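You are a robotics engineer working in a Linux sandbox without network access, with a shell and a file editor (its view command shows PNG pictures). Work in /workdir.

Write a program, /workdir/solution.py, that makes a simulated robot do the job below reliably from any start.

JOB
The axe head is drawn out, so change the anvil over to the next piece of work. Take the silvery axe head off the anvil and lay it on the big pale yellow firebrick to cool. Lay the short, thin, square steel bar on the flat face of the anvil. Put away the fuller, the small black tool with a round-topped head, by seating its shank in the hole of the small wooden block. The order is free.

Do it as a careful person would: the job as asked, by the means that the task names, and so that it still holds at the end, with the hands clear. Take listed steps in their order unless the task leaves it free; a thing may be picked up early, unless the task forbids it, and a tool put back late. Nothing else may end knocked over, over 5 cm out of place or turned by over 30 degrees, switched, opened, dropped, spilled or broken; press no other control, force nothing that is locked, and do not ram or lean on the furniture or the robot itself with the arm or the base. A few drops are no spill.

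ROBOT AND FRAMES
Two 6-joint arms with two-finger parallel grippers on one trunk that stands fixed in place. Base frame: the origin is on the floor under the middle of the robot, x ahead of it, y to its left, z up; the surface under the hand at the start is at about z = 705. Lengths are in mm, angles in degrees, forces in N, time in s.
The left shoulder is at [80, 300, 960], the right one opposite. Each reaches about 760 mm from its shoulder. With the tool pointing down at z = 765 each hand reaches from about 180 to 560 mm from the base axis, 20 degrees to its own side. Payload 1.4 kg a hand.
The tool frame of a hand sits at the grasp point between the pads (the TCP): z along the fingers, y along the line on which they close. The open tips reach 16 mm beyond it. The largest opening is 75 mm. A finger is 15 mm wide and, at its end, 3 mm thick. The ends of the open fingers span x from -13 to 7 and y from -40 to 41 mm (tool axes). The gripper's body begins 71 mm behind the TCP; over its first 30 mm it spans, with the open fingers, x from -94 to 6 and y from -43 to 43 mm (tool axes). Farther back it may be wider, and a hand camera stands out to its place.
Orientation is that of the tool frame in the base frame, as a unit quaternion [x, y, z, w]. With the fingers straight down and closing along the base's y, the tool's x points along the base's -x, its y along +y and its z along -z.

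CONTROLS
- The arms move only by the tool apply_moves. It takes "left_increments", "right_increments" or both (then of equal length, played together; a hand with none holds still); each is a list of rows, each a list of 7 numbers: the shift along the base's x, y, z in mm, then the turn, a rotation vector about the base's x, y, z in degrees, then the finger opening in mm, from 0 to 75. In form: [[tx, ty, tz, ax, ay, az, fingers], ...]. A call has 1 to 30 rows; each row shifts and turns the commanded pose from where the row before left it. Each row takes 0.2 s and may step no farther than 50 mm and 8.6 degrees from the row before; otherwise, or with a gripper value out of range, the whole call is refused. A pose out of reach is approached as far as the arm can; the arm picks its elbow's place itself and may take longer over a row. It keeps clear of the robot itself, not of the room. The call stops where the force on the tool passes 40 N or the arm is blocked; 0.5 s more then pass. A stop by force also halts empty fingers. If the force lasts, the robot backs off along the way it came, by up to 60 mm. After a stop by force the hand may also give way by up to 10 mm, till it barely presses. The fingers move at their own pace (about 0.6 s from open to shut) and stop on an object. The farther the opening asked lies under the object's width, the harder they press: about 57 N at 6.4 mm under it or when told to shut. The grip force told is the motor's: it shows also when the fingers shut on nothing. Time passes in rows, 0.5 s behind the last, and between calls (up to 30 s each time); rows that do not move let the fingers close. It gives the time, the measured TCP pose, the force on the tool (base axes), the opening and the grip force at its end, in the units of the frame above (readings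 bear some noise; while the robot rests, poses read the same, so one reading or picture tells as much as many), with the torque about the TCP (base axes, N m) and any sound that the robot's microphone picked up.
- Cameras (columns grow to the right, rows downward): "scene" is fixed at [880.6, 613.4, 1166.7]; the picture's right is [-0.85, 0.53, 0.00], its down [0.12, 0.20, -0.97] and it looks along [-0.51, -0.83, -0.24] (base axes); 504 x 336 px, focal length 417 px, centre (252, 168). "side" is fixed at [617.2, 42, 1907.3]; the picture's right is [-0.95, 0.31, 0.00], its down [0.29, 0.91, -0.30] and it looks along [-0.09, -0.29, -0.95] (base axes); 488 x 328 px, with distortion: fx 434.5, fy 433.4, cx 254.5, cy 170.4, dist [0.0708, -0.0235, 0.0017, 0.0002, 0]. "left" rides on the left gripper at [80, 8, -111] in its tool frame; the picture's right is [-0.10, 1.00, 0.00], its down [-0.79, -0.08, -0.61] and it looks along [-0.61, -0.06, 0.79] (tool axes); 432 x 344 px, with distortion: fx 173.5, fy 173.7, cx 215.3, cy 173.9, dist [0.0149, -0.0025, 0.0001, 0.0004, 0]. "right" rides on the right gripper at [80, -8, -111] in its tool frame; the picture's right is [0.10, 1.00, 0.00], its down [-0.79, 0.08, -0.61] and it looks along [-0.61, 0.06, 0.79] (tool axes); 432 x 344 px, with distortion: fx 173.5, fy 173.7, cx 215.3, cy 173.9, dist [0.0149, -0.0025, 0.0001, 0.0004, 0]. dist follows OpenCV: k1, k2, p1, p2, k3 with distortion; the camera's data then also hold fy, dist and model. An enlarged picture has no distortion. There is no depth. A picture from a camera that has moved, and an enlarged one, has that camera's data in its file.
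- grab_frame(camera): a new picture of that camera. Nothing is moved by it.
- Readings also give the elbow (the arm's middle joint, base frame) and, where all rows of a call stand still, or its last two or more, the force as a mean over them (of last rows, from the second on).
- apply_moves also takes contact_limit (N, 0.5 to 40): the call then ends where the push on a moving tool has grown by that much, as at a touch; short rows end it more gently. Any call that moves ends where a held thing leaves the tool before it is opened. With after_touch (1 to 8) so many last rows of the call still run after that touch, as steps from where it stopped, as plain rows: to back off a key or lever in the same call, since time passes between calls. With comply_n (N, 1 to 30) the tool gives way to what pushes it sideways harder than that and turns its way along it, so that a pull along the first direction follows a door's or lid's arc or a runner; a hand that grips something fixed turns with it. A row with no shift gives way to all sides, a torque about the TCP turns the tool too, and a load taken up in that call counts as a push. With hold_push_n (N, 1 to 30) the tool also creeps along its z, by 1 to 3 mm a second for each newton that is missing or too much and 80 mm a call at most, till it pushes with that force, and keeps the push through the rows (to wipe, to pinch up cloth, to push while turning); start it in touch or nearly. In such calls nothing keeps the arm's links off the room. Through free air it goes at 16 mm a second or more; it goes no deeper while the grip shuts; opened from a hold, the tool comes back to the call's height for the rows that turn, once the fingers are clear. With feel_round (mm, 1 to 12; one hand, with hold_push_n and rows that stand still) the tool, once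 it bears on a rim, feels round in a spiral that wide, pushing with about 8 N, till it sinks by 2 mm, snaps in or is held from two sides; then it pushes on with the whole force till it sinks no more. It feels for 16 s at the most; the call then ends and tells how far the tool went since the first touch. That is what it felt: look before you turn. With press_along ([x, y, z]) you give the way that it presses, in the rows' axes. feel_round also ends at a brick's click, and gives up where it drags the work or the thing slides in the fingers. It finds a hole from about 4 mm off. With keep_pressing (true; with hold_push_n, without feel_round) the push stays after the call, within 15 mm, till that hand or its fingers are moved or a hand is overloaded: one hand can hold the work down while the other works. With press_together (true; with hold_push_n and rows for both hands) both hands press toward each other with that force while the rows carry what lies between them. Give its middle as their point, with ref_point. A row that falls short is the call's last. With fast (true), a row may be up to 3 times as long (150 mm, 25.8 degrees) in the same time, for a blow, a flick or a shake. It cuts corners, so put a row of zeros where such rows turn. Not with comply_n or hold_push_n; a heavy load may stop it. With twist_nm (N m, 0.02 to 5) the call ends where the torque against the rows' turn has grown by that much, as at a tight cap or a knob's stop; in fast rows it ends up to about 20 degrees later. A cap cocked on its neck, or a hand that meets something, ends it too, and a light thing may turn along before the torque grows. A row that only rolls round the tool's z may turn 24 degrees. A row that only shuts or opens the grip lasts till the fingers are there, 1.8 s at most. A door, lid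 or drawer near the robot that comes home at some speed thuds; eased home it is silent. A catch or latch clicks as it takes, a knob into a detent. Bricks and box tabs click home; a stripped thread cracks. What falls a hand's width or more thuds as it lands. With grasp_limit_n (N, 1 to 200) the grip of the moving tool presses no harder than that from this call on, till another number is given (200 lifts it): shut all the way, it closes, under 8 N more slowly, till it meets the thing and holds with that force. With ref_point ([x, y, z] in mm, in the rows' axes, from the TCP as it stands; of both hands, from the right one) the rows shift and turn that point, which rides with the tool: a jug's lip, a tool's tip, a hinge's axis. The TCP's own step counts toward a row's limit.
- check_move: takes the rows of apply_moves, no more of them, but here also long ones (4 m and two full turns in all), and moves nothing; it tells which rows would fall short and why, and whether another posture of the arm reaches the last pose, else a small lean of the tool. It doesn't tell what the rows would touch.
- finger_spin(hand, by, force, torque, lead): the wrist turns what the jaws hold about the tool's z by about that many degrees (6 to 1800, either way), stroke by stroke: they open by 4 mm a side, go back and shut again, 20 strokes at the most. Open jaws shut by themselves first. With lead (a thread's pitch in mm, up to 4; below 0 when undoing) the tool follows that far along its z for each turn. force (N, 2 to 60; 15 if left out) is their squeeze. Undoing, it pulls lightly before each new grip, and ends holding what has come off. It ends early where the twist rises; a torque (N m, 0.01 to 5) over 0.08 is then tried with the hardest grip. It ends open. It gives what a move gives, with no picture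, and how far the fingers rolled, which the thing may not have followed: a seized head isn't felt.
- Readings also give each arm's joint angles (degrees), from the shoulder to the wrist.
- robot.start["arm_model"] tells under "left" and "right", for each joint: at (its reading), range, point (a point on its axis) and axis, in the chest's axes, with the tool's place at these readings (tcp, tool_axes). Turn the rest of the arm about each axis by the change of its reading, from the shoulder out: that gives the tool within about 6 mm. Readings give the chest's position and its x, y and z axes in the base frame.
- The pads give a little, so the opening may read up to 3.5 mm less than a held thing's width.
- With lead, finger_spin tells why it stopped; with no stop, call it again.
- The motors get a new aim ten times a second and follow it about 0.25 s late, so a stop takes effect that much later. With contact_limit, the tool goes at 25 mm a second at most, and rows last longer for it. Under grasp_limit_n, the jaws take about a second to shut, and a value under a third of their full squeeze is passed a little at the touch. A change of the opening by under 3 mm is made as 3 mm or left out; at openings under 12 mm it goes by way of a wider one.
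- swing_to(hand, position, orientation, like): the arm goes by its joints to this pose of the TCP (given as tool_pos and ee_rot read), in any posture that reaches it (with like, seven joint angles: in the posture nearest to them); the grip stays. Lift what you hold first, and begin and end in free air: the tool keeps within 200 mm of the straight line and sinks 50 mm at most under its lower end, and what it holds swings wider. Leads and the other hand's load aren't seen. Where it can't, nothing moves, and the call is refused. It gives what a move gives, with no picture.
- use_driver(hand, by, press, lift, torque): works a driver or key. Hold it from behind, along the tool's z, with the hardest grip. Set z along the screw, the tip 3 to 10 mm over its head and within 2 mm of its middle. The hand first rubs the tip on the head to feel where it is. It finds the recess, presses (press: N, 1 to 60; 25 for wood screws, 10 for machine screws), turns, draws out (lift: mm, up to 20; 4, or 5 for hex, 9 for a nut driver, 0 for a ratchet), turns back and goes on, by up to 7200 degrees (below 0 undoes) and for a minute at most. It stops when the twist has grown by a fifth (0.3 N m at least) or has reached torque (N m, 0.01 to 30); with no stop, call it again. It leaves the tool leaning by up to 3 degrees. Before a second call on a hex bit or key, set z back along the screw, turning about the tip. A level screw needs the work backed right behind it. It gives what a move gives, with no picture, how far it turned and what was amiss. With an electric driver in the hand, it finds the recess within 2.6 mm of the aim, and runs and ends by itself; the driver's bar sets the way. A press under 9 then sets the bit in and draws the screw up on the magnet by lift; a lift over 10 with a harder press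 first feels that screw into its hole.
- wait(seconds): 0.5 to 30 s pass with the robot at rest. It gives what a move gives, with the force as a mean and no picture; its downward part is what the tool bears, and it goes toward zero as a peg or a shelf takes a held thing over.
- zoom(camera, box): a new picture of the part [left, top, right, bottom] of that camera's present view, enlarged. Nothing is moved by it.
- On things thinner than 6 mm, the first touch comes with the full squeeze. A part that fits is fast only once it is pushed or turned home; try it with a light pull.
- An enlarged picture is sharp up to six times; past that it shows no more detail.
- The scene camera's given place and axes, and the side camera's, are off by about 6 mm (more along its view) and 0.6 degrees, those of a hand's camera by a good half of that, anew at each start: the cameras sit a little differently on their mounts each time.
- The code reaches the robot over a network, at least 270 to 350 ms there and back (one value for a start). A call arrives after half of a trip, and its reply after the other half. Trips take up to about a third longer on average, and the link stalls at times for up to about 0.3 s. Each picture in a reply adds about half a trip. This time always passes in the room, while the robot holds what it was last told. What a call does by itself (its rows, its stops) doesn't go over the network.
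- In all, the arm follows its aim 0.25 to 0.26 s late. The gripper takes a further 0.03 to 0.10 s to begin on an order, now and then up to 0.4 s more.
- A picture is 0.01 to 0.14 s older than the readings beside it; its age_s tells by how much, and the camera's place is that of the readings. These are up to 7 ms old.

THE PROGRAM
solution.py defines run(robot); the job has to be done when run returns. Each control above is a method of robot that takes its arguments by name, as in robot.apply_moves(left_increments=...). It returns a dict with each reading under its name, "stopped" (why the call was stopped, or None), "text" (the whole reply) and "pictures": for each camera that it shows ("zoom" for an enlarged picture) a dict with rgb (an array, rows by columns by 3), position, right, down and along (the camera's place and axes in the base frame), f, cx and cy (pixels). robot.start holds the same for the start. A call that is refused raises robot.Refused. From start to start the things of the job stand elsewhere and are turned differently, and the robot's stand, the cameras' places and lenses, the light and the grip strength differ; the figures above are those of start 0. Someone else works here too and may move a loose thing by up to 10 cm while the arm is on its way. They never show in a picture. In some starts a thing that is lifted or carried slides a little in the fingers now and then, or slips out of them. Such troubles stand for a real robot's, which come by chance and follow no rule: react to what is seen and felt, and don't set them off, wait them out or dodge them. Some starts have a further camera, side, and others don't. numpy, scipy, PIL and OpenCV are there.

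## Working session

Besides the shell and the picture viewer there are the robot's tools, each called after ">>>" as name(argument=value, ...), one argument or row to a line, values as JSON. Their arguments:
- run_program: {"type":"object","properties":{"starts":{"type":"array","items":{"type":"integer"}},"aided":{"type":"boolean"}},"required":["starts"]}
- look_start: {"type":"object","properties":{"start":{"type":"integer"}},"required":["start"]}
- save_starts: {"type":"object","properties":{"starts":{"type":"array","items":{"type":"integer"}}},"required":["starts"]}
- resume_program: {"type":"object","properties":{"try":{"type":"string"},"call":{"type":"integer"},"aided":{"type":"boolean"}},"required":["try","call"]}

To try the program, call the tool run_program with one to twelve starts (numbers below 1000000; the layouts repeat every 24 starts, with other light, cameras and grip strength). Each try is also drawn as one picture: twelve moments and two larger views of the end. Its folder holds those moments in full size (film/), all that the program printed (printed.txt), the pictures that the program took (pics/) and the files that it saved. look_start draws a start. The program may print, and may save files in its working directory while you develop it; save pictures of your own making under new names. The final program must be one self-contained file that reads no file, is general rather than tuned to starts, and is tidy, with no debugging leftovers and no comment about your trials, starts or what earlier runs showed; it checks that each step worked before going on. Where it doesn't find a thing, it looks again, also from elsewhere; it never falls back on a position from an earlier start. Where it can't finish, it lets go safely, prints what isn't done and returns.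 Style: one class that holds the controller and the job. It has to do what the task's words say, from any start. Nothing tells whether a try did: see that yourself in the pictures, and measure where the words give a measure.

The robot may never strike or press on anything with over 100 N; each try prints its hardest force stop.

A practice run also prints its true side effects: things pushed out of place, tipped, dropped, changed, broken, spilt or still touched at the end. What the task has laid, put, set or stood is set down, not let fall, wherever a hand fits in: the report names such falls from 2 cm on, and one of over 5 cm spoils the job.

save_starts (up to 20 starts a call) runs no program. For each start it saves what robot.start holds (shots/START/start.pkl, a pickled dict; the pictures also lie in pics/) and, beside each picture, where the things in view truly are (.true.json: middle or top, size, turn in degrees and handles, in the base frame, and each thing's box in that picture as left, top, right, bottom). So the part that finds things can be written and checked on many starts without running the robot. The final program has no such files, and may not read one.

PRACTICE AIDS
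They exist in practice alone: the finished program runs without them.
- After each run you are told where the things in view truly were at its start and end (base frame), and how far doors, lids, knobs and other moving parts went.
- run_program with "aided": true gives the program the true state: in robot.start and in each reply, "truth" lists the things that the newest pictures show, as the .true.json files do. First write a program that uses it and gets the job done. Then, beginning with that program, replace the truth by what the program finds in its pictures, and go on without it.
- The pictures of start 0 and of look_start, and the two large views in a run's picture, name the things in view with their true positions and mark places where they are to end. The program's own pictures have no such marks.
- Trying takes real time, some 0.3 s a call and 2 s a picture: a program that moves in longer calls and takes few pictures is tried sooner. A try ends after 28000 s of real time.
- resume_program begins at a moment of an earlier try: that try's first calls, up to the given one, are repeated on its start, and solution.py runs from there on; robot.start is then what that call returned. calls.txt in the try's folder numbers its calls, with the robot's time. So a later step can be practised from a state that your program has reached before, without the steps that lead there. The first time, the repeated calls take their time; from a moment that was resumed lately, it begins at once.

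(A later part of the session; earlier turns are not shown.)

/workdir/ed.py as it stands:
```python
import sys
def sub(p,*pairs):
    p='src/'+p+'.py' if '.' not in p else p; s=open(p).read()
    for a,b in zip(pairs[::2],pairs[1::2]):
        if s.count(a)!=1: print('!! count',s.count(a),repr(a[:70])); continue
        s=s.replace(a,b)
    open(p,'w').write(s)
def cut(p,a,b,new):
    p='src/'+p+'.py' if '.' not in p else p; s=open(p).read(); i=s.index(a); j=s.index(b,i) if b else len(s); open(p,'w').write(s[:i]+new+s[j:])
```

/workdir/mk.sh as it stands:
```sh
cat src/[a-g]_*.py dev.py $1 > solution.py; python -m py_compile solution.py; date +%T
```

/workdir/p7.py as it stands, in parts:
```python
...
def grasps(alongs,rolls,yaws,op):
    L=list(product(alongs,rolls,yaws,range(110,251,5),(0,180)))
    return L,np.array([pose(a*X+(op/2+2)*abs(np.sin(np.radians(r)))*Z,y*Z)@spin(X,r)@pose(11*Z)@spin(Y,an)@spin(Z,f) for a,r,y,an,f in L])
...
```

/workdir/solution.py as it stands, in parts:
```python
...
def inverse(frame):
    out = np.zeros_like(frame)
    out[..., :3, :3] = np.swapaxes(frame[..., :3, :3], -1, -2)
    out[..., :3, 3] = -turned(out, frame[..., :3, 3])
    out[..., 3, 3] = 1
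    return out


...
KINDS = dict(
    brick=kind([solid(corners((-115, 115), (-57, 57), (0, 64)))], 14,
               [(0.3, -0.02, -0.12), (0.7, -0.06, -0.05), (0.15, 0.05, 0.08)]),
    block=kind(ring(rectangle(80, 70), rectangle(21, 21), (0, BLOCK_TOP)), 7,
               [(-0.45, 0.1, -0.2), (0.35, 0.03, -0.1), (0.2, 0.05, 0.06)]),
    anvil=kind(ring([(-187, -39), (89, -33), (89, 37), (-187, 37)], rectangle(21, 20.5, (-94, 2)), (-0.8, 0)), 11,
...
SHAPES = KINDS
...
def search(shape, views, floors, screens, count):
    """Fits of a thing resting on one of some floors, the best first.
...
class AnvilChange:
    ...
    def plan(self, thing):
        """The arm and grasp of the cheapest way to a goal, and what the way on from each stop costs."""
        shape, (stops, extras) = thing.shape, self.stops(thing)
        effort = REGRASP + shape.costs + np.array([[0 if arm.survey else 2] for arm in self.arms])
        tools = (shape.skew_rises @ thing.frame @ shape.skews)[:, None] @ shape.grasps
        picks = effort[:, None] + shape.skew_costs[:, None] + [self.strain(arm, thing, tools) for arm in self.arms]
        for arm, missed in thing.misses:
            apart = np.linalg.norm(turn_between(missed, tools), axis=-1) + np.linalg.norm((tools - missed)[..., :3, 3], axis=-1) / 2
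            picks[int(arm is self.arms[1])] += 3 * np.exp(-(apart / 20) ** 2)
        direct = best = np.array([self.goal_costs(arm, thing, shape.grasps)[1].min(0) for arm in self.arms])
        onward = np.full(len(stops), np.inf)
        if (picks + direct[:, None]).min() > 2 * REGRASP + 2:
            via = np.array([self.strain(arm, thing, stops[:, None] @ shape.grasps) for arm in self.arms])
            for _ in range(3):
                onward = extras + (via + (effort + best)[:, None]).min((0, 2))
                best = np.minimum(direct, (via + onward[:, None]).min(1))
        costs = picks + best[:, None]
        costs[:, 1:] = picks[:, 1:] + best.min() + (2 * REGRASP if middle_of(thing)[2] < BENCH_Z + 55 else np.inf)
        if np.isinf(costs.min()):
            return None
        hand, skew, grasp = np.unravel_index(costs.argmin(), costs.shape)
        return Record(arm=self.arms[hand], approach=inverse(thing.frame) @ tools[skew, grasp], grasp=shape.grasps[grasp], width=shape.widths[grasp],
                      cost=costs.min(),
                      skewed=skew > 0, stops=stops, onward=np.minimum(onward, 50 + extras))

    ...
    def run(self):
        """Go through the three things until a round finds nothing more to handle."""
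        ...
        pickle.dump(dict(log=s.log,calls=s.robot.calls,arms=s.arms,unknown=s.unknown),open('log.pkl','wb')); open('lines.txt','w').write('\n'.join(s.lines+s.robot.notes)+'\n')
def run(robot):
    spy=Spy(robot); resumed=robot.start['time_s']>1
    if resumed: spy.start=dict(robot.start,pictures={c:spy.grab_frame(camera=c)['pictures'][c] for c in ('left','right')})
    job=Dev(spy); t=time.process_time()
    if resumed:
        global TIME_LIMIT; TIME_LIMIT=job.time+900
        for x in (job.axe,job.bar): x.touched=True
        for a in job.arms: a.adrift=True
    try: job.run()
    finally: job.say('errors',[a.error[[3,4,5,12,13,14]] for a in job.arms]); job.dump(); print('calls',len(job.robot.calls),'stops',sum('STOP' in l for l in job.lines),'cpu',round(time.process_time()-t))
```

```bash
cd /workdir && cat > mkfinal.py <<'E'
import glob,re,py_compile
s=''.join(open(p).read() for p in sorted(glob.glob('src/[a-g]_*.py')))
L=[l for l in s.split('\n') if not re.search(r'self\.report\(|self\.say\(|# DEV|^SHAPES = KINDS|^\s+cost=costs\.min\(\),$',l)]
s='\n'.join(L).rstrip()+'\n\n\ndef run(robot):\n    AnvilChange(robot).run()\n'
s=re.sub(r'\n{4,}','\n\n\n',s)
open('solution.py','w').write(s); py_compile.compile('solution.py',doraise=True); print(len(s.split('\n')),'lines; longest',max(map(len,s.split('\n'))))
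E
python - <<'E'
from ed import *
sub('g_job','''        return Record(arm=self.arms[hand], approach=inverse(thing.frame) @ tools[skew, grasp], grasp=shape.grasps[grasp], width=shape.widths[grasp],
                      cost=costs.min(),
                      skewed=skew > 0, stops=stops, onward=np.minimum(onward, 50 + extras))''','''        return Record(arm=self.arms[hand], approach=inverse(thing.frame) @ tools[skew, grasp], grasp=shape.grasps[grasp],
                      cost=costs.min(),
                      width=shape.widths[grasp], skewed=skew > 0, stops=stops, onward=np.minimum(onward, 50 + extras))''')
E
python mkfinal.py; python -m pyflakes solution.py 2>&1 | head; awk 'length>130' solution.py | wc -l; awk 'length>130 {print FILENAME":"NR": "length}' solution.py | head -40
```

```text
1457 lines; longest 136
python3.13: No module named pyflakes
10
solution.py:418: 136
solution.py:425: 132
solution.py:590: 132
solution.py:758: 133
solution.py:806: 133
solution.py:824: 131
solution.py:953: 135
solution.py:1072: 132
solution.py:1213: 132
solution.py:1292: 132
```

>>> run_program(
  starts=[40,41,42,43,44,45,46,47,48,49,50,51],
  aided=false,
)

```text
start 40: the program ran to its end; ended at 548 s after 144 calls; force stops 0; side effects: none; picture: runs/028_start40/film.png
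truly, at the start (base frame, mm): axe head forging middle [712.0, -335.0, 926.0], turned -169.0 degrees; yellow firebrick middle [495.0, -141.0, 737.0], turned -135.0 degrees; short square bar middle [580.0, -453.0, 711.0], turned -45.0 degrees; anvil face top [682.0, -331.0, 920.0], turned -79.0 degrees; bottom fuller middle [537.0, 85.0, 740.0], turned -90.0 degrees; hole in the wooden block top [460.0, -389.0, 714.0], turned -135.0 degrees; lid middle [385.0, -470.0, 781.0], turned -135.0 degrees; borax tub middle [385.0, -470.0, 744.0], turned -135.0 degrees; cross-pein hammer middle [665.0, 396.0, 721.0], turned -135.0 degrees; oil tin lid middle [477.0, -598.0, 910.0], turned -135.0 degrees; quench oil tin middle [477.0, -598.0, 800.0], turned -135.0 degrees; ball-pein hammer middle [154.0, -115.0, 717.0], turned -135.0 degrees; forge door middle [166.0, -661.0, 887.0], turned to 0.0 degrees (shut 0.0, open 100.0)
truly, at the end (base frame, mm): axe head forging middle [500.0, -138.0, 781.0], turned -133.0 degrees; yellow firebrick middle [495.0, -141.0, 737.0], turned -135.0 degrees; short square bar middle [665.0, -333.0, 926.0], turned 1.0 degrees; anvil face top [682.0, -331.0, 920.0], turned -79.0 degrees; bottom fuller middle [459.0, -389.0, 749.0], turned -134.0 degrees; hole in the wooden block top [460.0, -389.0, 714.0], turned -135.0 degrees; cross-pein hammer middle [665.0, 396.0, 721.0], turned -135.0 degrees; lid middle [385.0, -470.0, 781.0], turned -135.0 degrees; oil tin lid middle [477.0, -598.0, 910.0], turned -135.0 degrees; borax tub middle [385.0, -470.0, 744.0], turned -135.0 degrees; quench oil tin middle [477.0, -598.0, 800.0], turned -135.0 degrees; forge door middle [166.0, -661.0, 887.0], turned to 0.0 degrees (shut 0.0, open 100.0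)
truly, parts that move: forge door turns from 0 (shut) to 100 (open) degrees: 0 at the start, 0 to 0 on the way, 0 at the end

start 41: the program ran to its end; ended at 916 s after 244 calls; force stops 0; side effects: none; picture: runs/028_start41/film.png
truly, at the start (base frame, mm): axe head forging middle [712.0, -335.0, 926.0], turned -169.0 degrees; yellow firebrick middle [495.0, -141.0, 737.0], turned -135.0 degrees; short square bar middle [580.0, -453.0, 711.0], turned -45.0 degrees; anvil face top [682.0, -331.0, 920.0], turned -79.0 degrees; bottom fuller middle [537.0, 85.0, 740.0], turned -90.0 degrees; hole in the wooden block top [460.0, -389.0, 714.0], turned -135.0 degrees; lid middle [385.0, -470.0, 781.0], turned -135.0 degrees; borax tub middle [385.0, -470.0, 744.0], turned -135.0 degrees; cross-pein hammer middle [665.0, 396.0, 721.0], turned -135.0 degrees; oil tin lid middle [477.0, -598.0, 910.0], turned -135.0 degrees; quench oil tin middle [477.0, -598.0, 800.0], turned -135.0 degrees; ball-pein hammer middle [154.0, -115.0, 717.0], turned -135.0 degrees; forge door middle [166.0, -661.0, 887.0], turned to 0.0 degrees (shut 0.0, open 100.0)
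truly, at the end (base frame, mm): axe head forging middle [488.0, -150.0, 781.0], turned -135.0 degrees; yellow firebrick middle [495.0, -141.0, 737.0], turned -135.0 degrees; short square bar middle [680.0, -331.0, 926.0], turned 12.0 degrees; anvil face top [682.0, -331.0, 920.0], turned -79.0 degrees; bottom fuller middle [459.0, -389.0, 749.0], turned -135.0 degrees; hole in the wooden block top [460.0, -389.0, 714.0], turned -135.0 degrees; cross-pein hammer middle [665.0, 396.0, 721.0], turned -135.0 degrees; lid middle [385.0, -470.0, 781.0], turned -135.0 degrees; oil tin lid middle [477.0, -598.0, 910.0], turned -135.0 degrees; borax tub middle [385.0, -470.0, 744.0], turned -135.0 degrees; quench oil tin middle [477.0, -598.0, 800.0], turned -135.0 degrees; forge door middle [166.0, -661.0, 887.0], turned to 0.0 degrees (shut 0.0, open 100.0)
truly, parts that move: forge door turns from 0 (shut) to 100 (open) degrees: 0 at the start, 0 to 0 on the way, 0 at the end; calliper leg turns from 0 (shut) to 60 (open) degrees: 0 at the start, 0 to 0 on the way, 0 at the end

start 42: the program ran to its end; ended at 847 s after 226 calls; force stops 0; side effects: none; picture: runs/028_start42/film.png
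truly, at the start (base frame, mm): axe head forging middle [712.0, -335.0, 926.0], turned -169.0 degrees; yellow firebrick middle [495.0, -141.0, 737.0], turned -135.0 degrees; short square bar middle [580.0, -453.0, 711.0], turned -45.0 degrees; anvil face top [682.0, -331.0, 920.0], turned -79.0 degrees; bottom fuller middle [537.0, 85.0, 740.0], turned -90.0 degrees; hole in the wooden block top [460.0, -389.0, 714.0], turned -135.0 degrees; lid middle [385.0, -470.0, 781.0], turned -135.0 degrees; borax tub middle [385.0, -470.0, 744.0], turned -135.0 degrees; cross-pein hammer middle [665.0, 396.0, 721.0], turned -135.0 degrees; oil tin lid middle [477.0, -598.0, 910.0], turned -135.0 degrees; quench oil tin middle [477.0, -598.0, 800.0], turned -135.0 degrees; ball-pein hammer middle [154.0, -115.0, 717.0], turned -135.0 degrees; forge door middle [166.0, -661.0, 887.0], turned to 0.0 degrees (shut 0.0, open 100.0)
truly, at the end (base frame, mm): axe head forging middle [482.0, -159.0, 781.0], turned -136.0 degrees; yellow firebrick middle [495.0, -141.0, 737.0], turned -135.0 degrees; short square bar middle [674.0, -333.0, 926.0], turned -9.0 degrees; anvil face top [682.0, -331.0, 920.0], turned -79.0 degrees; bottom fuller middle [460.0, -388.0, 749.0], turned -46.0 degrees; hole in the wooden block top [460.0, -389.0, 714.0], turned -135.0 degrees; lid middle [385.0, -470.0, 781.0], turned -135.0 degrees; oil tin lid middle [477.0, -598.0, 910.0], turned -135.0 degrees; borax tub middle [385.0, -470.0, 744.0], turned -135.0 degrees; quench oil tin middle [477.0, -598.0, 800.0], turned -135.0 degrees; forge door middle [166.0, -661.0, 887.0], turned to 0.0 degrees (shut 0.0, open 100.0); cross-pein hammer middle [665.0, 396.0, 721.0], turned -135.0 degrees
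truly, parts that move: forge door turns from 0 (shut) to 100 (open) degrees: 0 at the start, 0 to 0 on the way, 0 at the end; vice jaw slides from 0 (shut) to 80 (open) mm: 0 at the start, 0 to 0 on the way, 0 at the end

start 43: the program ran to its end; ended at 889 s after 239 calls; force stops 0; side effects: none; picture: runs/028_start43/film.png
truly, at the start (base frame, mm): axe head forging middle [712.0, -406.0, 926.0], turned -169.0 degrees; yellow firebrick middle [495.0, -212.0, 737.0], turned -135.0 degrees; short square bar middle [580.0, -523.0, 711.0], turned -45.0 degrees; anvil face top [682.0, -401.0, 920.0], turned -79.0 degrees; bottom fuller middle [537.0, 14.0, 740.0], turned -90.0 degrees; hole in the wooden block top [460.0, -460.0, 714.0], turned -135.0 degrees; cross-pein hammer middle [665.0, 326.0, 721.0], turned -135.0 degrees; lid middle [385.0, -541.0, 781.0], turned -135.0 degrees; borax tub middle [385.0, -541.0, 744.0], turned -135.0 degrees; ball-pein hammer middle [154.0, -186.0, 717.0], turned -135.0 degrees; oil tin lid middle [477.0, -668.0, 910.0], turned -135.0 degrees; quench oil tin middle [477.0, -668.0, 800.0], turned -135.0 degrees
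truly, at the end (base frame, mm): axe head forging middle [489.0, -226.0, 781.0], turned -133.0 degrees; yellow firebrick middle [495.0, -212.0, 737.0], turned -135.0 degrees; short square bar middle [685.0, -408.0, 926.0], turned -12.0 degrees; anvil face top [682.0, -401.0, 920.0], turned -79.0 degrees; bottom fuller middle [461.0, -460.0, 749.0], turned 135.0 degrees; hole in the wooden block top [460.0, -460.0, 714.0], turned -135.0 degrees; cross-pein hammer middle [665.0, 326.0, 721.0], turned -135.0 degrees; lid middle [385.0, -541.0, 781.0], turned -135.0 degrees; oil tin lid middle [477.0, -668.0, 910.0], turned -135.0 degrees; borax tub middle [385.0, -541.0, 744.0], turned -135.0 degrees; quench oil tin middle [477.0, -668.0, 800.0], turned -135.0 degrees; forge door middle [166.0, -732.0, 887.0], turned to 0.0 degrees (shut 0.0, open 100.0)
truly, parts that move: forge door turns from 0 (shut) to 100 (open) degrees: 0 at the start, 0 to 0 on the way, 0 at the end

start 44: the program ran to its end; ended at 979 s after 272 calls; force stops 2, the hardest at 40 N; side effects: none; picture: runs/028_start44/film.png
truly, at the start (base frame, mm): axe head forging middle [712.0, -406.0, 926.0], turned -169.0 degrees; yellow firebrick middle [495.0, -212.0, 737.0], turned -135.0 degrees; short square bar middle [580.0, -523.0, 711.0], turned -45.0 degrees; anvil face top [682.0, -401.0, 920.0], turned -79.0 degrees; bottom fuller middle [537.0, 14.0, 740.0], turned -90.0 degrees; hole in the wooden block top [460.0, -460.0, 714.0], turned -135.0 degrees; forge door middle [166.0, -732.0, 887.0], turned to 0.0 degrees (shut 0.0, open 100.0); lid middle [385.0, -541.0, 781.0], turned -135.0 degrees; cross-pein hammer middle [665.0, 326.0, 721.0],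 turned -135.0 degrees; borax tub middle [385.0, -541.0, 744.0], turned -135.0 degrees; beeswax tin middle [-99.0, -495.0, 716.0], turned -135.0 degrees; ball-pein hammer middle [154.0, -186.0, 717.0], turned -135.0 degrees; oil tin lid middle [477.0, -668.0, 910.0], turned -135.0 degrees; quench oil tin middle [477.0, -668.0, 800.0], turned -135.0 degrees; wax brush middle [-172.0, -557.0, 711.0], turned -50.0 degrees
truly, at the end (base frame, mm): axe head forging middle [489.0, -228.0, 781.0], turned -133.0 degrees; yellow firebrick middle [495.0, -212.0, 737.0], turned -135.0 degrees; short square bar middle [681.0, -403.0, 926.0], turned 0.0 degrees; anvil face top [682.0, -401.0, 920.0], turned -79.0 degrees; bottom fuller middle [461.0, -460.0, 749.0], turned -134.0 degrees; hole in the wooden block top [460.0, -460.0, 714.0], turned -135.0 degrees; cross-pein hammer middle [665.0, 326.0, 721.0], turned -135.0 degrees; lid middle [385.0, -541.0, 781.0], turned -135.0 degrees; oil tin lid middle [477.0, -668.0, 910.0], turned -135.0 degrees; borax tub middle [385.0, -541.0, 744.0], turned -135.0 degrees; quench oil tin middle [477.0, -668.0, 800.0], turned -135.0 degrees; forge door middle [166.0, -732.0, 887.0], turned to 0.0 degrees (shut 0.0, open 100.0)
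truly, parts that move: forge door turns from 0 (shut) to 100 (open) degrees: 0 at the start, 0 to 0 on the way, 0 at the end; calliper leg turns from 0 (shut) to 60 (open) degrees: 0 at the start, 0 to 0 on the way, 0 at the end

start 45: the program ran to its end; ended at 881 s after 233 calls; force stops 0; side effects: none; picture: runs/028_start45/film.png
truly, at the start (base frame, mm): axe head forging middle [712.0, -335.0, 926.0], turned -169.0 degrees; yellow firebrick middle [495.0, -141.0, 737.0], turned -135.0 degrees; short square bar middle [580.0, -453.0, 711.0], turned -45.0 degrees; anvil face top [682.0, -331.0, 920.0], turned -79.0 degrees; bottom fuller middle [537.0, 85.0, 740.0], turned -90.0 degrees; hole in the wooden block top [460.0, -389.0, 714.0], turned -135.0 degrees; lid middle [385.0, -470.0, 781.0], turned -135.0 degrees; borax tub middle [385.0, -470.0, 744.0], turned -135.0 degrees; cross-pein hammer middle [665.0, 396.0, 721.0], turned -135.0 degrees; oil tin lid middle [477.0, -598.0, 910.0], turned -135.0 degrees; quench oil tin middle [477.0, -598.0, 800.0], turned -135.0 degrees; ball-pein hammer middle [154.0, -115.0, 717.0], turned -135.0 degrees; forge door middle [166.0, -661.0, 887.0], turned to 0.0 degrees (shut 0.0, open 100.0)
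truly, at the end (base frame, mm): axe head forging middle [486.0, -156.0, 781.0], turned -136.0 degrees; yellow firebrick middle [495.0, -141.0, 737.0], turned -135.0 degrees; short square bar middle [679.0, -333.0, 926.0], turned -7.0 degrees; anvil face top [682.0, -331.0, 920.0], turned -79.0 degrees; bottom fuller middle [461.0, -389.0, 749.0], turned -134.0 degrees; hole in the wooden block top [460.0, -389.0, 714.0], turned -135.0 degrees; cross-pein hammer middle [665.0, 396.0, 721.0], turned -135.0 degrees; lid middle [385.0, -470.0, 781.0], turned -135.0 degrees; oil tin lid middle [477.0, -598.0, 910.0], turned -135.0 degrees; borax tub middle [385.0, -470.0, 744.0], turned -135.0 degrees; quench oil tin middle [477.0, -598.0, 800.0], turned -135.0 degrees; forge door middle [166.0, -661.0, 887.0], turned to 0.0 degrees (shut 0.0, open 100.0)
truly, parts that move: forge door turns from 0 (shut) to 100 (open) degrees: 0 at the start, 0 to 0 on the way, 0 at the end; calliper leg turns from 0 (shut) to 60 (open) degrees: 0 at the start, 0 to 0 on the way, 0 at the end

start 46: the program ran to its end; ended at 1130 s after 318 calls; force stops 0; side effects: none; picture: runs/028_start46/film.png
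truly, at the start (base frame, mm): axe head forging middle [712.0, -335.0, 926.0], turned -169.0 degrees; yellow firebrick middle [495.0, -141.0, 737.0], turned -135.0 degrees; short square bar middle [580.0, -453.0, 711.0], turned -45.0 degrees; anvil face top [682.0, -331.0, 920.0], turned -79.0 degrees; bottom fuller middle [537.0, 85.0, 740.0], turned -90.0 degrees; hole in the wooden block top [460.0, -389.0, 714.0], turned -135.0 degrees; lid middle [385.0, -470.0, 781.0], turned -135.0 degrees; borax tub middle [385.0, -470.0, 744.0], turned -135.0 degrees; cross-pein hammer middle [665.0, 396.0, 721.0], turned -135.0 degrees; oil tin lid middle [477.0, -598.0, 910.0], turned -135.0 degrees; quench oil tin middle [477.0, -598.0, 800.0], turned -135.0 degrees; ball-pein hammer middle [154.0, -115.0, 717.0], turned -135.0 degrees; forge door middle [166.0, -661.0, 887.0], turned to 0.0 degrees (shut 0.0, open 100.0)
truly, at the end (base frame, mm): axe head forging middle [490.0, -152.0, 781.0], turned -134.0 degrees; yellow firebrick middle [495.0, -141.0, 737.0], turned -135.0 degrees; short square bar middle [680.0, -332.0, 926.0], turned -10.0 degrees; anvil face top [682.0, -331.0, 920.0], turned -79.0 degrees; bottom fuller middle [460.0, -388.0, 749.0], turned -135.0 degrees; hole in the wooden block top [460.0, -389.0, 714.0], turned -135.0 degrees; cross-pein hammer middle [665.0, 396.0, 721.0], turned -135.0 degrees; lid middle [385.0, -470.0, 781.0], turned -135.0 degrees; oil tin lid middle [477.0, -598.0, 910.0], turned -135.0 degrees; borax tub middle [385.0, -470.0, 744.0], turned -135.0 degrees; quench oil tin middle [477.0, -598.0, 800.0], turned -135.0 degrees; forge door middle [166.0, -661.0, 887.0], turned to 0.0 degrees (shut 0.0, open 100.0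)
truly, parts that move: forge door turns from 0 (shut) to 100 (open) degrees: 0 at the start, 0 to 0 on the way, 0 at the end; calliper leg turns from 0 (shut) to 60 (open) degrees: 0 at the start, 0 to 0 on the way, 0 at the end

start 47: the program ran to its end; ended at 725 s after 203 calls; force stops 0; side effects: none; picture: runs/028_start47/film.png
truly, at the start (base frame, mm): axe head forging middle [712.0, -335.0, 926.0], turned -169.0 degrees; yellow firebrick middle [495.0, -141.0, 737.0], turned -135.0 degrees; short square bar middle [580.0, -453.0, 711.0], turned -45.0 degrees; anvil face top [682.0, -331.0, 920.0], turned -79.0 degrees; bottom fuller middle [537.0, 85.0, 740.0], turned -90.0 degrees; hole in the wooden block top [460.0, -389.0, 714.0], turned -135.0 degrees; lid middle [385.0, -470.0, 781.0], turned -135.0 degrees; borax tub middle [385.0, -470.0, 744.0], turned -135.0 degrees; cross-pein hammer middle [665.0, 396.0, 721.0], turned -135.0 degrees; oil tin lid middle [477.0, -598.0, 910.0], turned -135.0 degrees; quench oil tin middle [477.0, -598.0, 800.0], turned -135.0 degrees; ball-pein hammer middle [154.0, -115.0, 717.0], turned -135.0 degrees; forge door middle [166.0, -661.0, 887.0], turned to 0.0 degrees (shut 0.0, open 100.0)
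truly, at the end (base frame, mm): axe head forging middle [495.0, -151.0, 781.0], turned -133.0 degrees; yellow firebrick middle [495.0, -141.0, 737.0], turned -135.0 degrees; short square bar middle [681.0, -337.0, 926.0], turned -7.0 degrees; anvil face top [682.0, -331.0, 920.0], turned -79.0 degrees; bottom fuller middle [458.0, -389.0, 749.0], turned -135.0 degrees; cross-pein hammer middle [665.0, 396.0, 721.0], turned -135.0 degrees; lid middle [385.0, -470.0, 781.0], turned -135.0 degrees; oil tin lid middle [477.0, -598.0, 910.0], turned -135.0 degrees; borax tub middle [385.0, -470.0, 744.0], turned -135.0 degrees; quench oil tin middle [477.0, -598.0, 800.0], turned -135.0 degrees; forge door middle [166.0, -661.0, 887.0], turned to 0.0 degrees (shut 0.0, open 100.0)
truly, parts that move: forge door turns from 0 (shut) to 100 (open) degrees: 0 at the start, 0 to 0 on the way, 0 at the end

start 48: the program ran to its end; ended at 718 s after 185 calls; force stops 0; side effects: none; picture: runs/028_start48/film.png
truly, at the start (base frame, mm): axe head forging middle [712.0, -406.0, 926.0], turned -169.0 degrees; yellow firebrick middle [495.0, -212.0, 737.0], turned -135.0 degrees; short square bar middle [580.0, -523.0, 711.0], turned -45.0 degrees; anvil face top [682.0, -401.0, 920.0], turned -79.0 degrees; bottom fuller middle [537.0, 14.0, 740.0], turned -90.0 degrees; hole in the wooden block top [460.0, -460.0, 714.0], turned -135.0 degrees; forge door middle [166.0, -732.0, 887.0], turned to 0.0 degrees (shut 0.0, open 100.0); cross-pein hammer middle [665.0, 326.0, 721.0], turned -135.0 degrees; lid middle [385.0, -541.0, 781.0], turned -135.0 degrees; borax tub middle [385.0, -541.0, 744.0], turned -135.0 degrees; beeswax tin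 middle [-99.0, -495.0, 716.0], turned -135.0 degrees; ball-pein hammer middle [154.0, -186.0, 717.0], turned -135.0 degrees; oil tin lid middle [477.0, -668.0, 910.0], turned -135.0 degrees; quench oil tin middle [477.0, -668.0, 800.0], turned -135.0 degrees; wax brush middle [-172.0, -557.0, 711.0], turned -50.0 degrees; forge gas knob middle [30.0, -862.0, 780.0], turned to 0.0 degrees (shut 0.0, open 90.0)
truly, at the end (base frame, mm): axe head forging middle [487.0, -224.0, 781.0], turned -135.0 degrees; yellow firebrick middle [495.0, -212.0, 737.0], turned -135.0 degrees; short square bar middle [672.0, -401.0, 926.0], turned -9.0 degrees; anvil face top [682.0, -401.0, 920.0], turned -79.0 degrees; bottom fuller middle [461.0, -459.0, 749.0], turned -135.0 degrees; hole in the wooden block top [460.0, -460.0, 714.0], turned -135.0 degrees; cross-pein hammer middle [665.0, 326.0, 721.0], turned -135.0 degrees; lid middle [385.0, -541.0, 781.0], turned -135.0 degrees; oil tin lid middle [477.0, -668.0, 910.0], turned -135.0 degrees; borax tub middle [385.0, -541.0, 744.0], turned -135.0 degrees; quench oil tin middle [477.0, -668.0, 800.0], turned -135.0 degrees; forge door middle [166.0, -732.0, 887.0], turned to 0.0 degrees (shut 0.0, open 100.0)
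truly, parts that move: forge door turns from 0 (shut) to 100 (open) degrees: 0 at the start, 0 to 0 on the way, 0 at the end; forge gas knob turns from 0 (shut) to 90 (open) degrees: 0 at the start, 0 to 0 on the way, 0 at the end; calliper leg turns from 0 (shut) to 60 (open) degrees: 0 at the start, 0 to 0 on the way, 0 at the end

start 49: the program ran to its end; ended at 936 s after 264 calls; force stops 0; side effects: none; picture: runs/028_start49/film.png
truly, at the start (base frame, mm): axe head forging middle [712.0, -335.0, 926.0], turned -169.0 degrees; yellow firebrick middle [495.0, -141.0, 737.0], turned -135.0 degrees; short square bar middle [580.0, -453.0, 711.0], turned -45.0 degrees; anvil face top [682.0, -331.0, 920.0], turned -79.0 degrees; bottom fuller middle [537.0, 85.0, 740.0], turned -90.0 degrees; hole in the wooden block top [460.0, -389.0, 714.0], turned -135.0 degrees; lid middle [385.0, -470.0, 781.0], turned -135.0 degrees; borax tub middle [385.0, -470.0, 744.0], turned -135.0 degrees; cross-pein hammer middle [665.0, 396.0, 721.0], turned -135.0 degrees; oil tin lid middle [477.0, -598.0, 910.0], turned -135.0 degrees; quench oil tin middle [477.0, -598.0, 800.0], turned -135.0 degrees; ball-pein hammer middle [154.0, -115.0, 717.0], turned -135.0 degrees; forge door middle [166.0, -661.0, 887.0], turned to 0.0 degrees (shut 0.0, open 100.0)
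truly, at the end (base frame, mm): axe head forging middle [497.0, -143.0, 781.0], turned -135.0 degrees; yellow firebrick middle [495.0, -141.0, 737.0], turned -135.0 degrees; short square bar middle [664.0, -335.0, 926.0], turned 1.0 degrees; anvil face top [682.0, -331.0, 920.0], turned -79.0 degrees; bottom fuller middle [461.0, -389.0, 749.0], turned -135.0 degrees; hole in the wooden block top [460.0, -389.0, 714.0], turned -135.0 degrees; cross-pein hammer middle [665.0, 396.0, 721.0], turned -135.0 degrees; lid middle [385.0, -470.0, 781.0], turned -135.0 degrees; oil tin lid middle [477.0, -598.0, 910.0], turned -135.0 degrees; borax tub middle [385.0, -470.0, 744.0], turned -135.0 degrees; quench oil tin middle [477.0, -598.0, 800.0], turned -135.0 degrees; forge door middle [166.0, -661.0, 887.0], turned to 0.0 degrees (shut 0.0, open 100.0)
truly, parts that move: forge door turns from 0 (shut) to 100 (open) degrees: 0 at the start, 0 to 0 on the way, 0 at the end; calliper leg turns from 0 (shut) to 60 (open) degrees: 0 at the start, 0 to 0 on the way, 0 at the end

start 50: the program ran to its end; ended at 563 s after 152 calls; force stops 0; side effects: none; picture: runs/028_start50/film.png
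truly, at the start (base frame, mm): axe head forging middle [712.0, -406.0, 926.0], turned -169.0 degrees; yellow firebrick middle [495.0, -212.0, 737.0], turned -135.0 degrees; short square bar middle [580.0, -523.0, 711.0], turned -45.0 degrees; anvil face top [682.0, -401.0, 920.0], turned -79.0 degrees; bottom fuller middle [537.0, 14.0, 740.0], turned -90.0 degrees; hole in the wooden block top [460.0, -460.0, 714.0], turned -135.0 degrees; cross-pein hammer middle [665.0, 326.0, 721.0], turned -135.0 degrees; lid middle [385.0, -541.0, 781.0], turned -135.0 degrees; borax tub middle [385.0, -541.0, 744.0], turned -135.0 degrees; ball-pein hammer middle [154.0, -186.0, 717.0], turned -135.0 degrees; oil tin lid middle [477.0, -668.0, 910.0], turned -135.0 degrees; quench oil tin middle [477.0, -668.0, 800.0], turned -135.0 degrees
truly, at the end (base frame, mm): axe head forging middle [483.0, -231.0, 781.0], turned -134.0 degrees; yellow firebrick middle [495.0, -212.0, 737.0], turned -135.0 degrees; short square bar middle [671.0, -405.0, 926.0], turned -9.0 degrees; anvil face top [682.0, -401.0, 920.0], turned -79.0 degrees; bottom fuller middle [460.0, -460.0, 749.0], turned 135.0 degrees; hole in the wooden block top [460.0, -460.0, 714.0], turned -135.0 degrees; cross-pein hammer middle [665.0, 326.0, 721.0], turned -135.0 degrees; lid middle [385.0, -541.0, 781.0], turned -135.0 degrees; oil tin lid middle [477.0, -668.0, 910.0], turned -135.0 degrees; borax tub middle [385.0, -541.0, 744.0], turned -135.0 degrees; quench oil tin middle [477.0, -668.0, 800.0], turned -135.0 degrees; forge door middle [166.0, -732.0, 887.0], turned to 0.0 degrees (shut 0.0, open 100.0)
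truly, parts that move: forge door turns from 0 (shut) to 100 (open) degrees: 0 at the start, 0 to 0 on the way, 0 at the end

start 51: the program ran to its end; ended at 561 s after 146 calls; force stops 0; side effects: none; picture: runs/028_start51/film.png
truly, at the start (base frame, mm): axe head forging middle [712.0, -335.0, 926.0], turned -169.0 degrees; yellow firebrick middle [495.0, -141.0, 737.0], turned -135.0 degrees; short square bar middle [580.0, -453.0, 711.0], turned -45.0 degrees; anvil face top [682.0, -331.0, 920.0], turned -79.0 degrees; bottom fuller middle [537.0, 85.0, 740.0], turned -90.0 degrees; hole in the wooden block top [460.0, -389.0, 714.0], turned -135.0 degrees; lid middle [385.0, -470.0, 781.0], turned -135.0 degrees; borax tub middle [385.0, -470.0, 744.0], turned -135.0 degrees; cross-pein hammer middle [665.0, 396.0, 721.0], turned -135.0 degrees; oil tin lid middle [477.0, -598.0, 910.0], turned -135.0 degrees; quench oil tin middle [477.0, -598.0, 800.0], turned -135.0 degrees; ball-pein hammer middle [154.0, -115.0, 717.0], turned -135.0 degrees; forge door middle [166.0, -661.0, 887.0], turned to 0.0 degrees (shut 0.0, open 100.0)
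truly, at the end (base frame, mm): axe head forging middle [490.0, -148.0, 781.0], turned -136.0 degrees; yellow firebrick middle [495.0, -141.0, 737.0], turned -135.0 degrees; short square bar middle [679.0, -333.0, 926.0], turned 0.0 degrees; anvil face top [682.0, -331.0, 920.0], turned -79.0 degrees; bottom fuller middle [460.0, -389.0, 749.0], turned -141.0 degrees; hole in the wooden block top [460.0, -389.0, 714.0], turned -135.0 degrees; cross-pein hammer middle [665.0, 396.0, 721.0], turned -135.0 degrees; lid middle [385.0, -470.0, 781.0], turned -135.0 degrees; oil tin lid middle [477.0, -598.0, 910.0], turned -135.0 degrees; borax tub middle [385.0, -470.0, 744.0], turned -135.0 degrees; quench oil tin middle [477.0, -598.0, 800.0], turned -135.0 degrees; forge door middle [166.0, -661.0, 887.0], turned to 0.0 degrees (shut 0.0, open 100.0)
truly, parts that move: forge door turns from 0 (shut) to 100 (open) degrees: 0 at the start, 0 to 0 on the way, 0 at the end
```

```bash
cd /workdir; cp solution.py final_v1.py; for s in 40 41 42 43 44 45 46 47 48 49 50 51; do echo "== $s: $(cat runs/028_start$s/printed.txt | head -5)"; done; head -c 1500 runs/028_start44/calls.txt; grep -n -i -e stop -e block runs/028_start*/calls.txt | cut -c1-260 | head -30
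```

```text
== 40: 
== 41: 
== 42: 
== 43: 
== 44: 
== 45: 
== 46: 
== 47: 
== 48: 
== 49: 
== 50: 
== 51: 
1 5.7 s apply_moves
2 6.1 s grab_frame
3 9.3 s apply_moves
4 9.6 s grab_frame
5 14.1 s apply_moves
6 14.5 s grab_frame
7 20.3 s apply_moves
8 20.7 s grab_frame
9 25.3 s apply_moves
10 25.7 s grab_frame
11 29.6 s apply_moves
12 29.9 s grab_frame
13 33.3 s apply_moves
14 33.8 s grab_frame
15 69.6 s apply_moves
16 69.9 s zoom
17 72.9 s apply_moves
18 73.3 s zoom
19 89.5 s apply_moves
20 94.4 s apply_moves
21 94.7 s zoom
22 99.0 s apply_moves
23 106.0 s apply_moves
24 107.2 s apply_moves
25 107.6 s zoom
26 109.8 s apply_moves
27 112.1 s apply_moves
28 116.8 s apply_moves
29 117.3 s zoom
30 124.9 s apply_moves
31 130.6 s apply_moves
32 130.9 s zoom
33 132.6 s wait
34 132.9 s zoom
35 134.5 s wait
36 134.9 s zoom
37 135.5 s zoom
38 139.1 s apply_moves
39 144.0 s apply_moves
40 148.9 s apply_moves
41 155.8 s apply_moves
42 160.2 s apply_moves
43 163.7 s apply_moves
44 165.2 s apply_moves
45 167.2 s apply_moves
46 173.9 s apply_moves
47 180.5 s apply_moves
48 180.9 s zoom
49 183.7 s apply_moves
50 184.0 s zoom
51 187.6 s apply_moves
52 187.9 s zoom
53 191.4 s apply_moves
54 191.8 s zoom
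55 212.2 s apply_moves
56 212.6 s zoom
57 216.1 s apply_moves
58 216.5 s zoom
59 225.4 s apply_moves
60 230.4 s apply_moves
61 235.3 s apply_moves
62 235.7 s zoom
63 241.1 s apply_moves
64 248.0 s apply_moves
65 249.1 s apply_moves
66 249.4 s zoom
67 251.5 s apply_moves
68 256.4 s apply_moves
69 258.2 s apply_moves
70 260.5 s apply_moves
71 263.9 s apply_moves
72 264.3 s zoom
73 270.8 s apply_moves
74 
```

View /workdir/runs/028_start44/film.png

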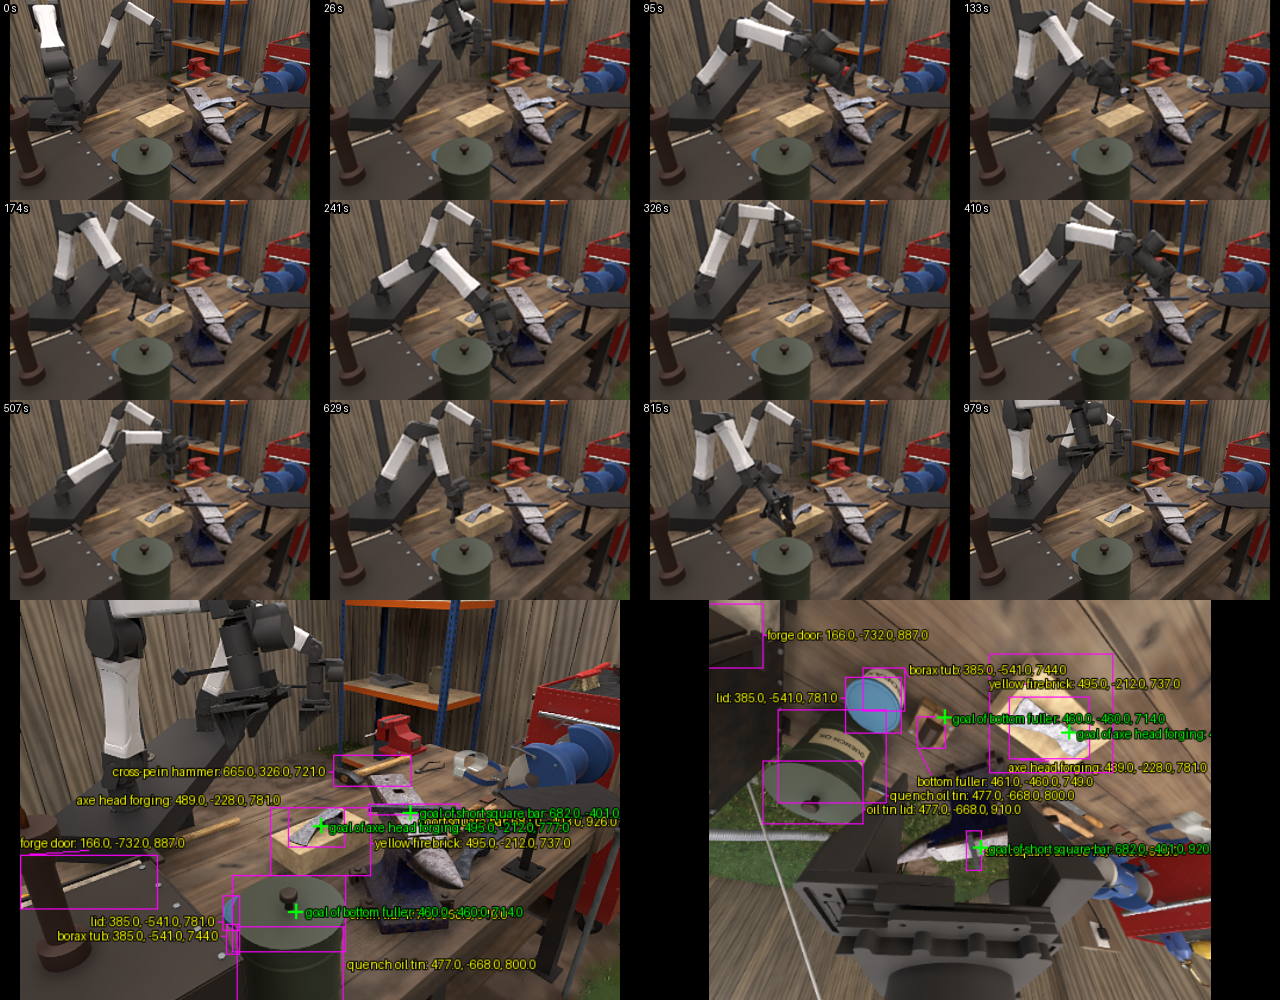

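```bash
cd /workdir && sh mk.sh; cat sl.sh
```

```text
11:57:13
# short log
grep -v -e 'survey ' $1/lines.txt | awk '{k=$0; sub(/^ *[0-9]+ t *[0-9]+ /,"",k); split(k,a," "); key=$1 a[1] a[2]; if (a[1]=="find" && key==last) next; last=key; print}' | sed -e 's/  */ /g' -e 's/\[ /[/g' -e 's/true yaw/T/' -e 's/tilt/t/g' -e 's/yaw/y/' -e 's/recognise/rec/' | cut -c1-${2:-150}
```

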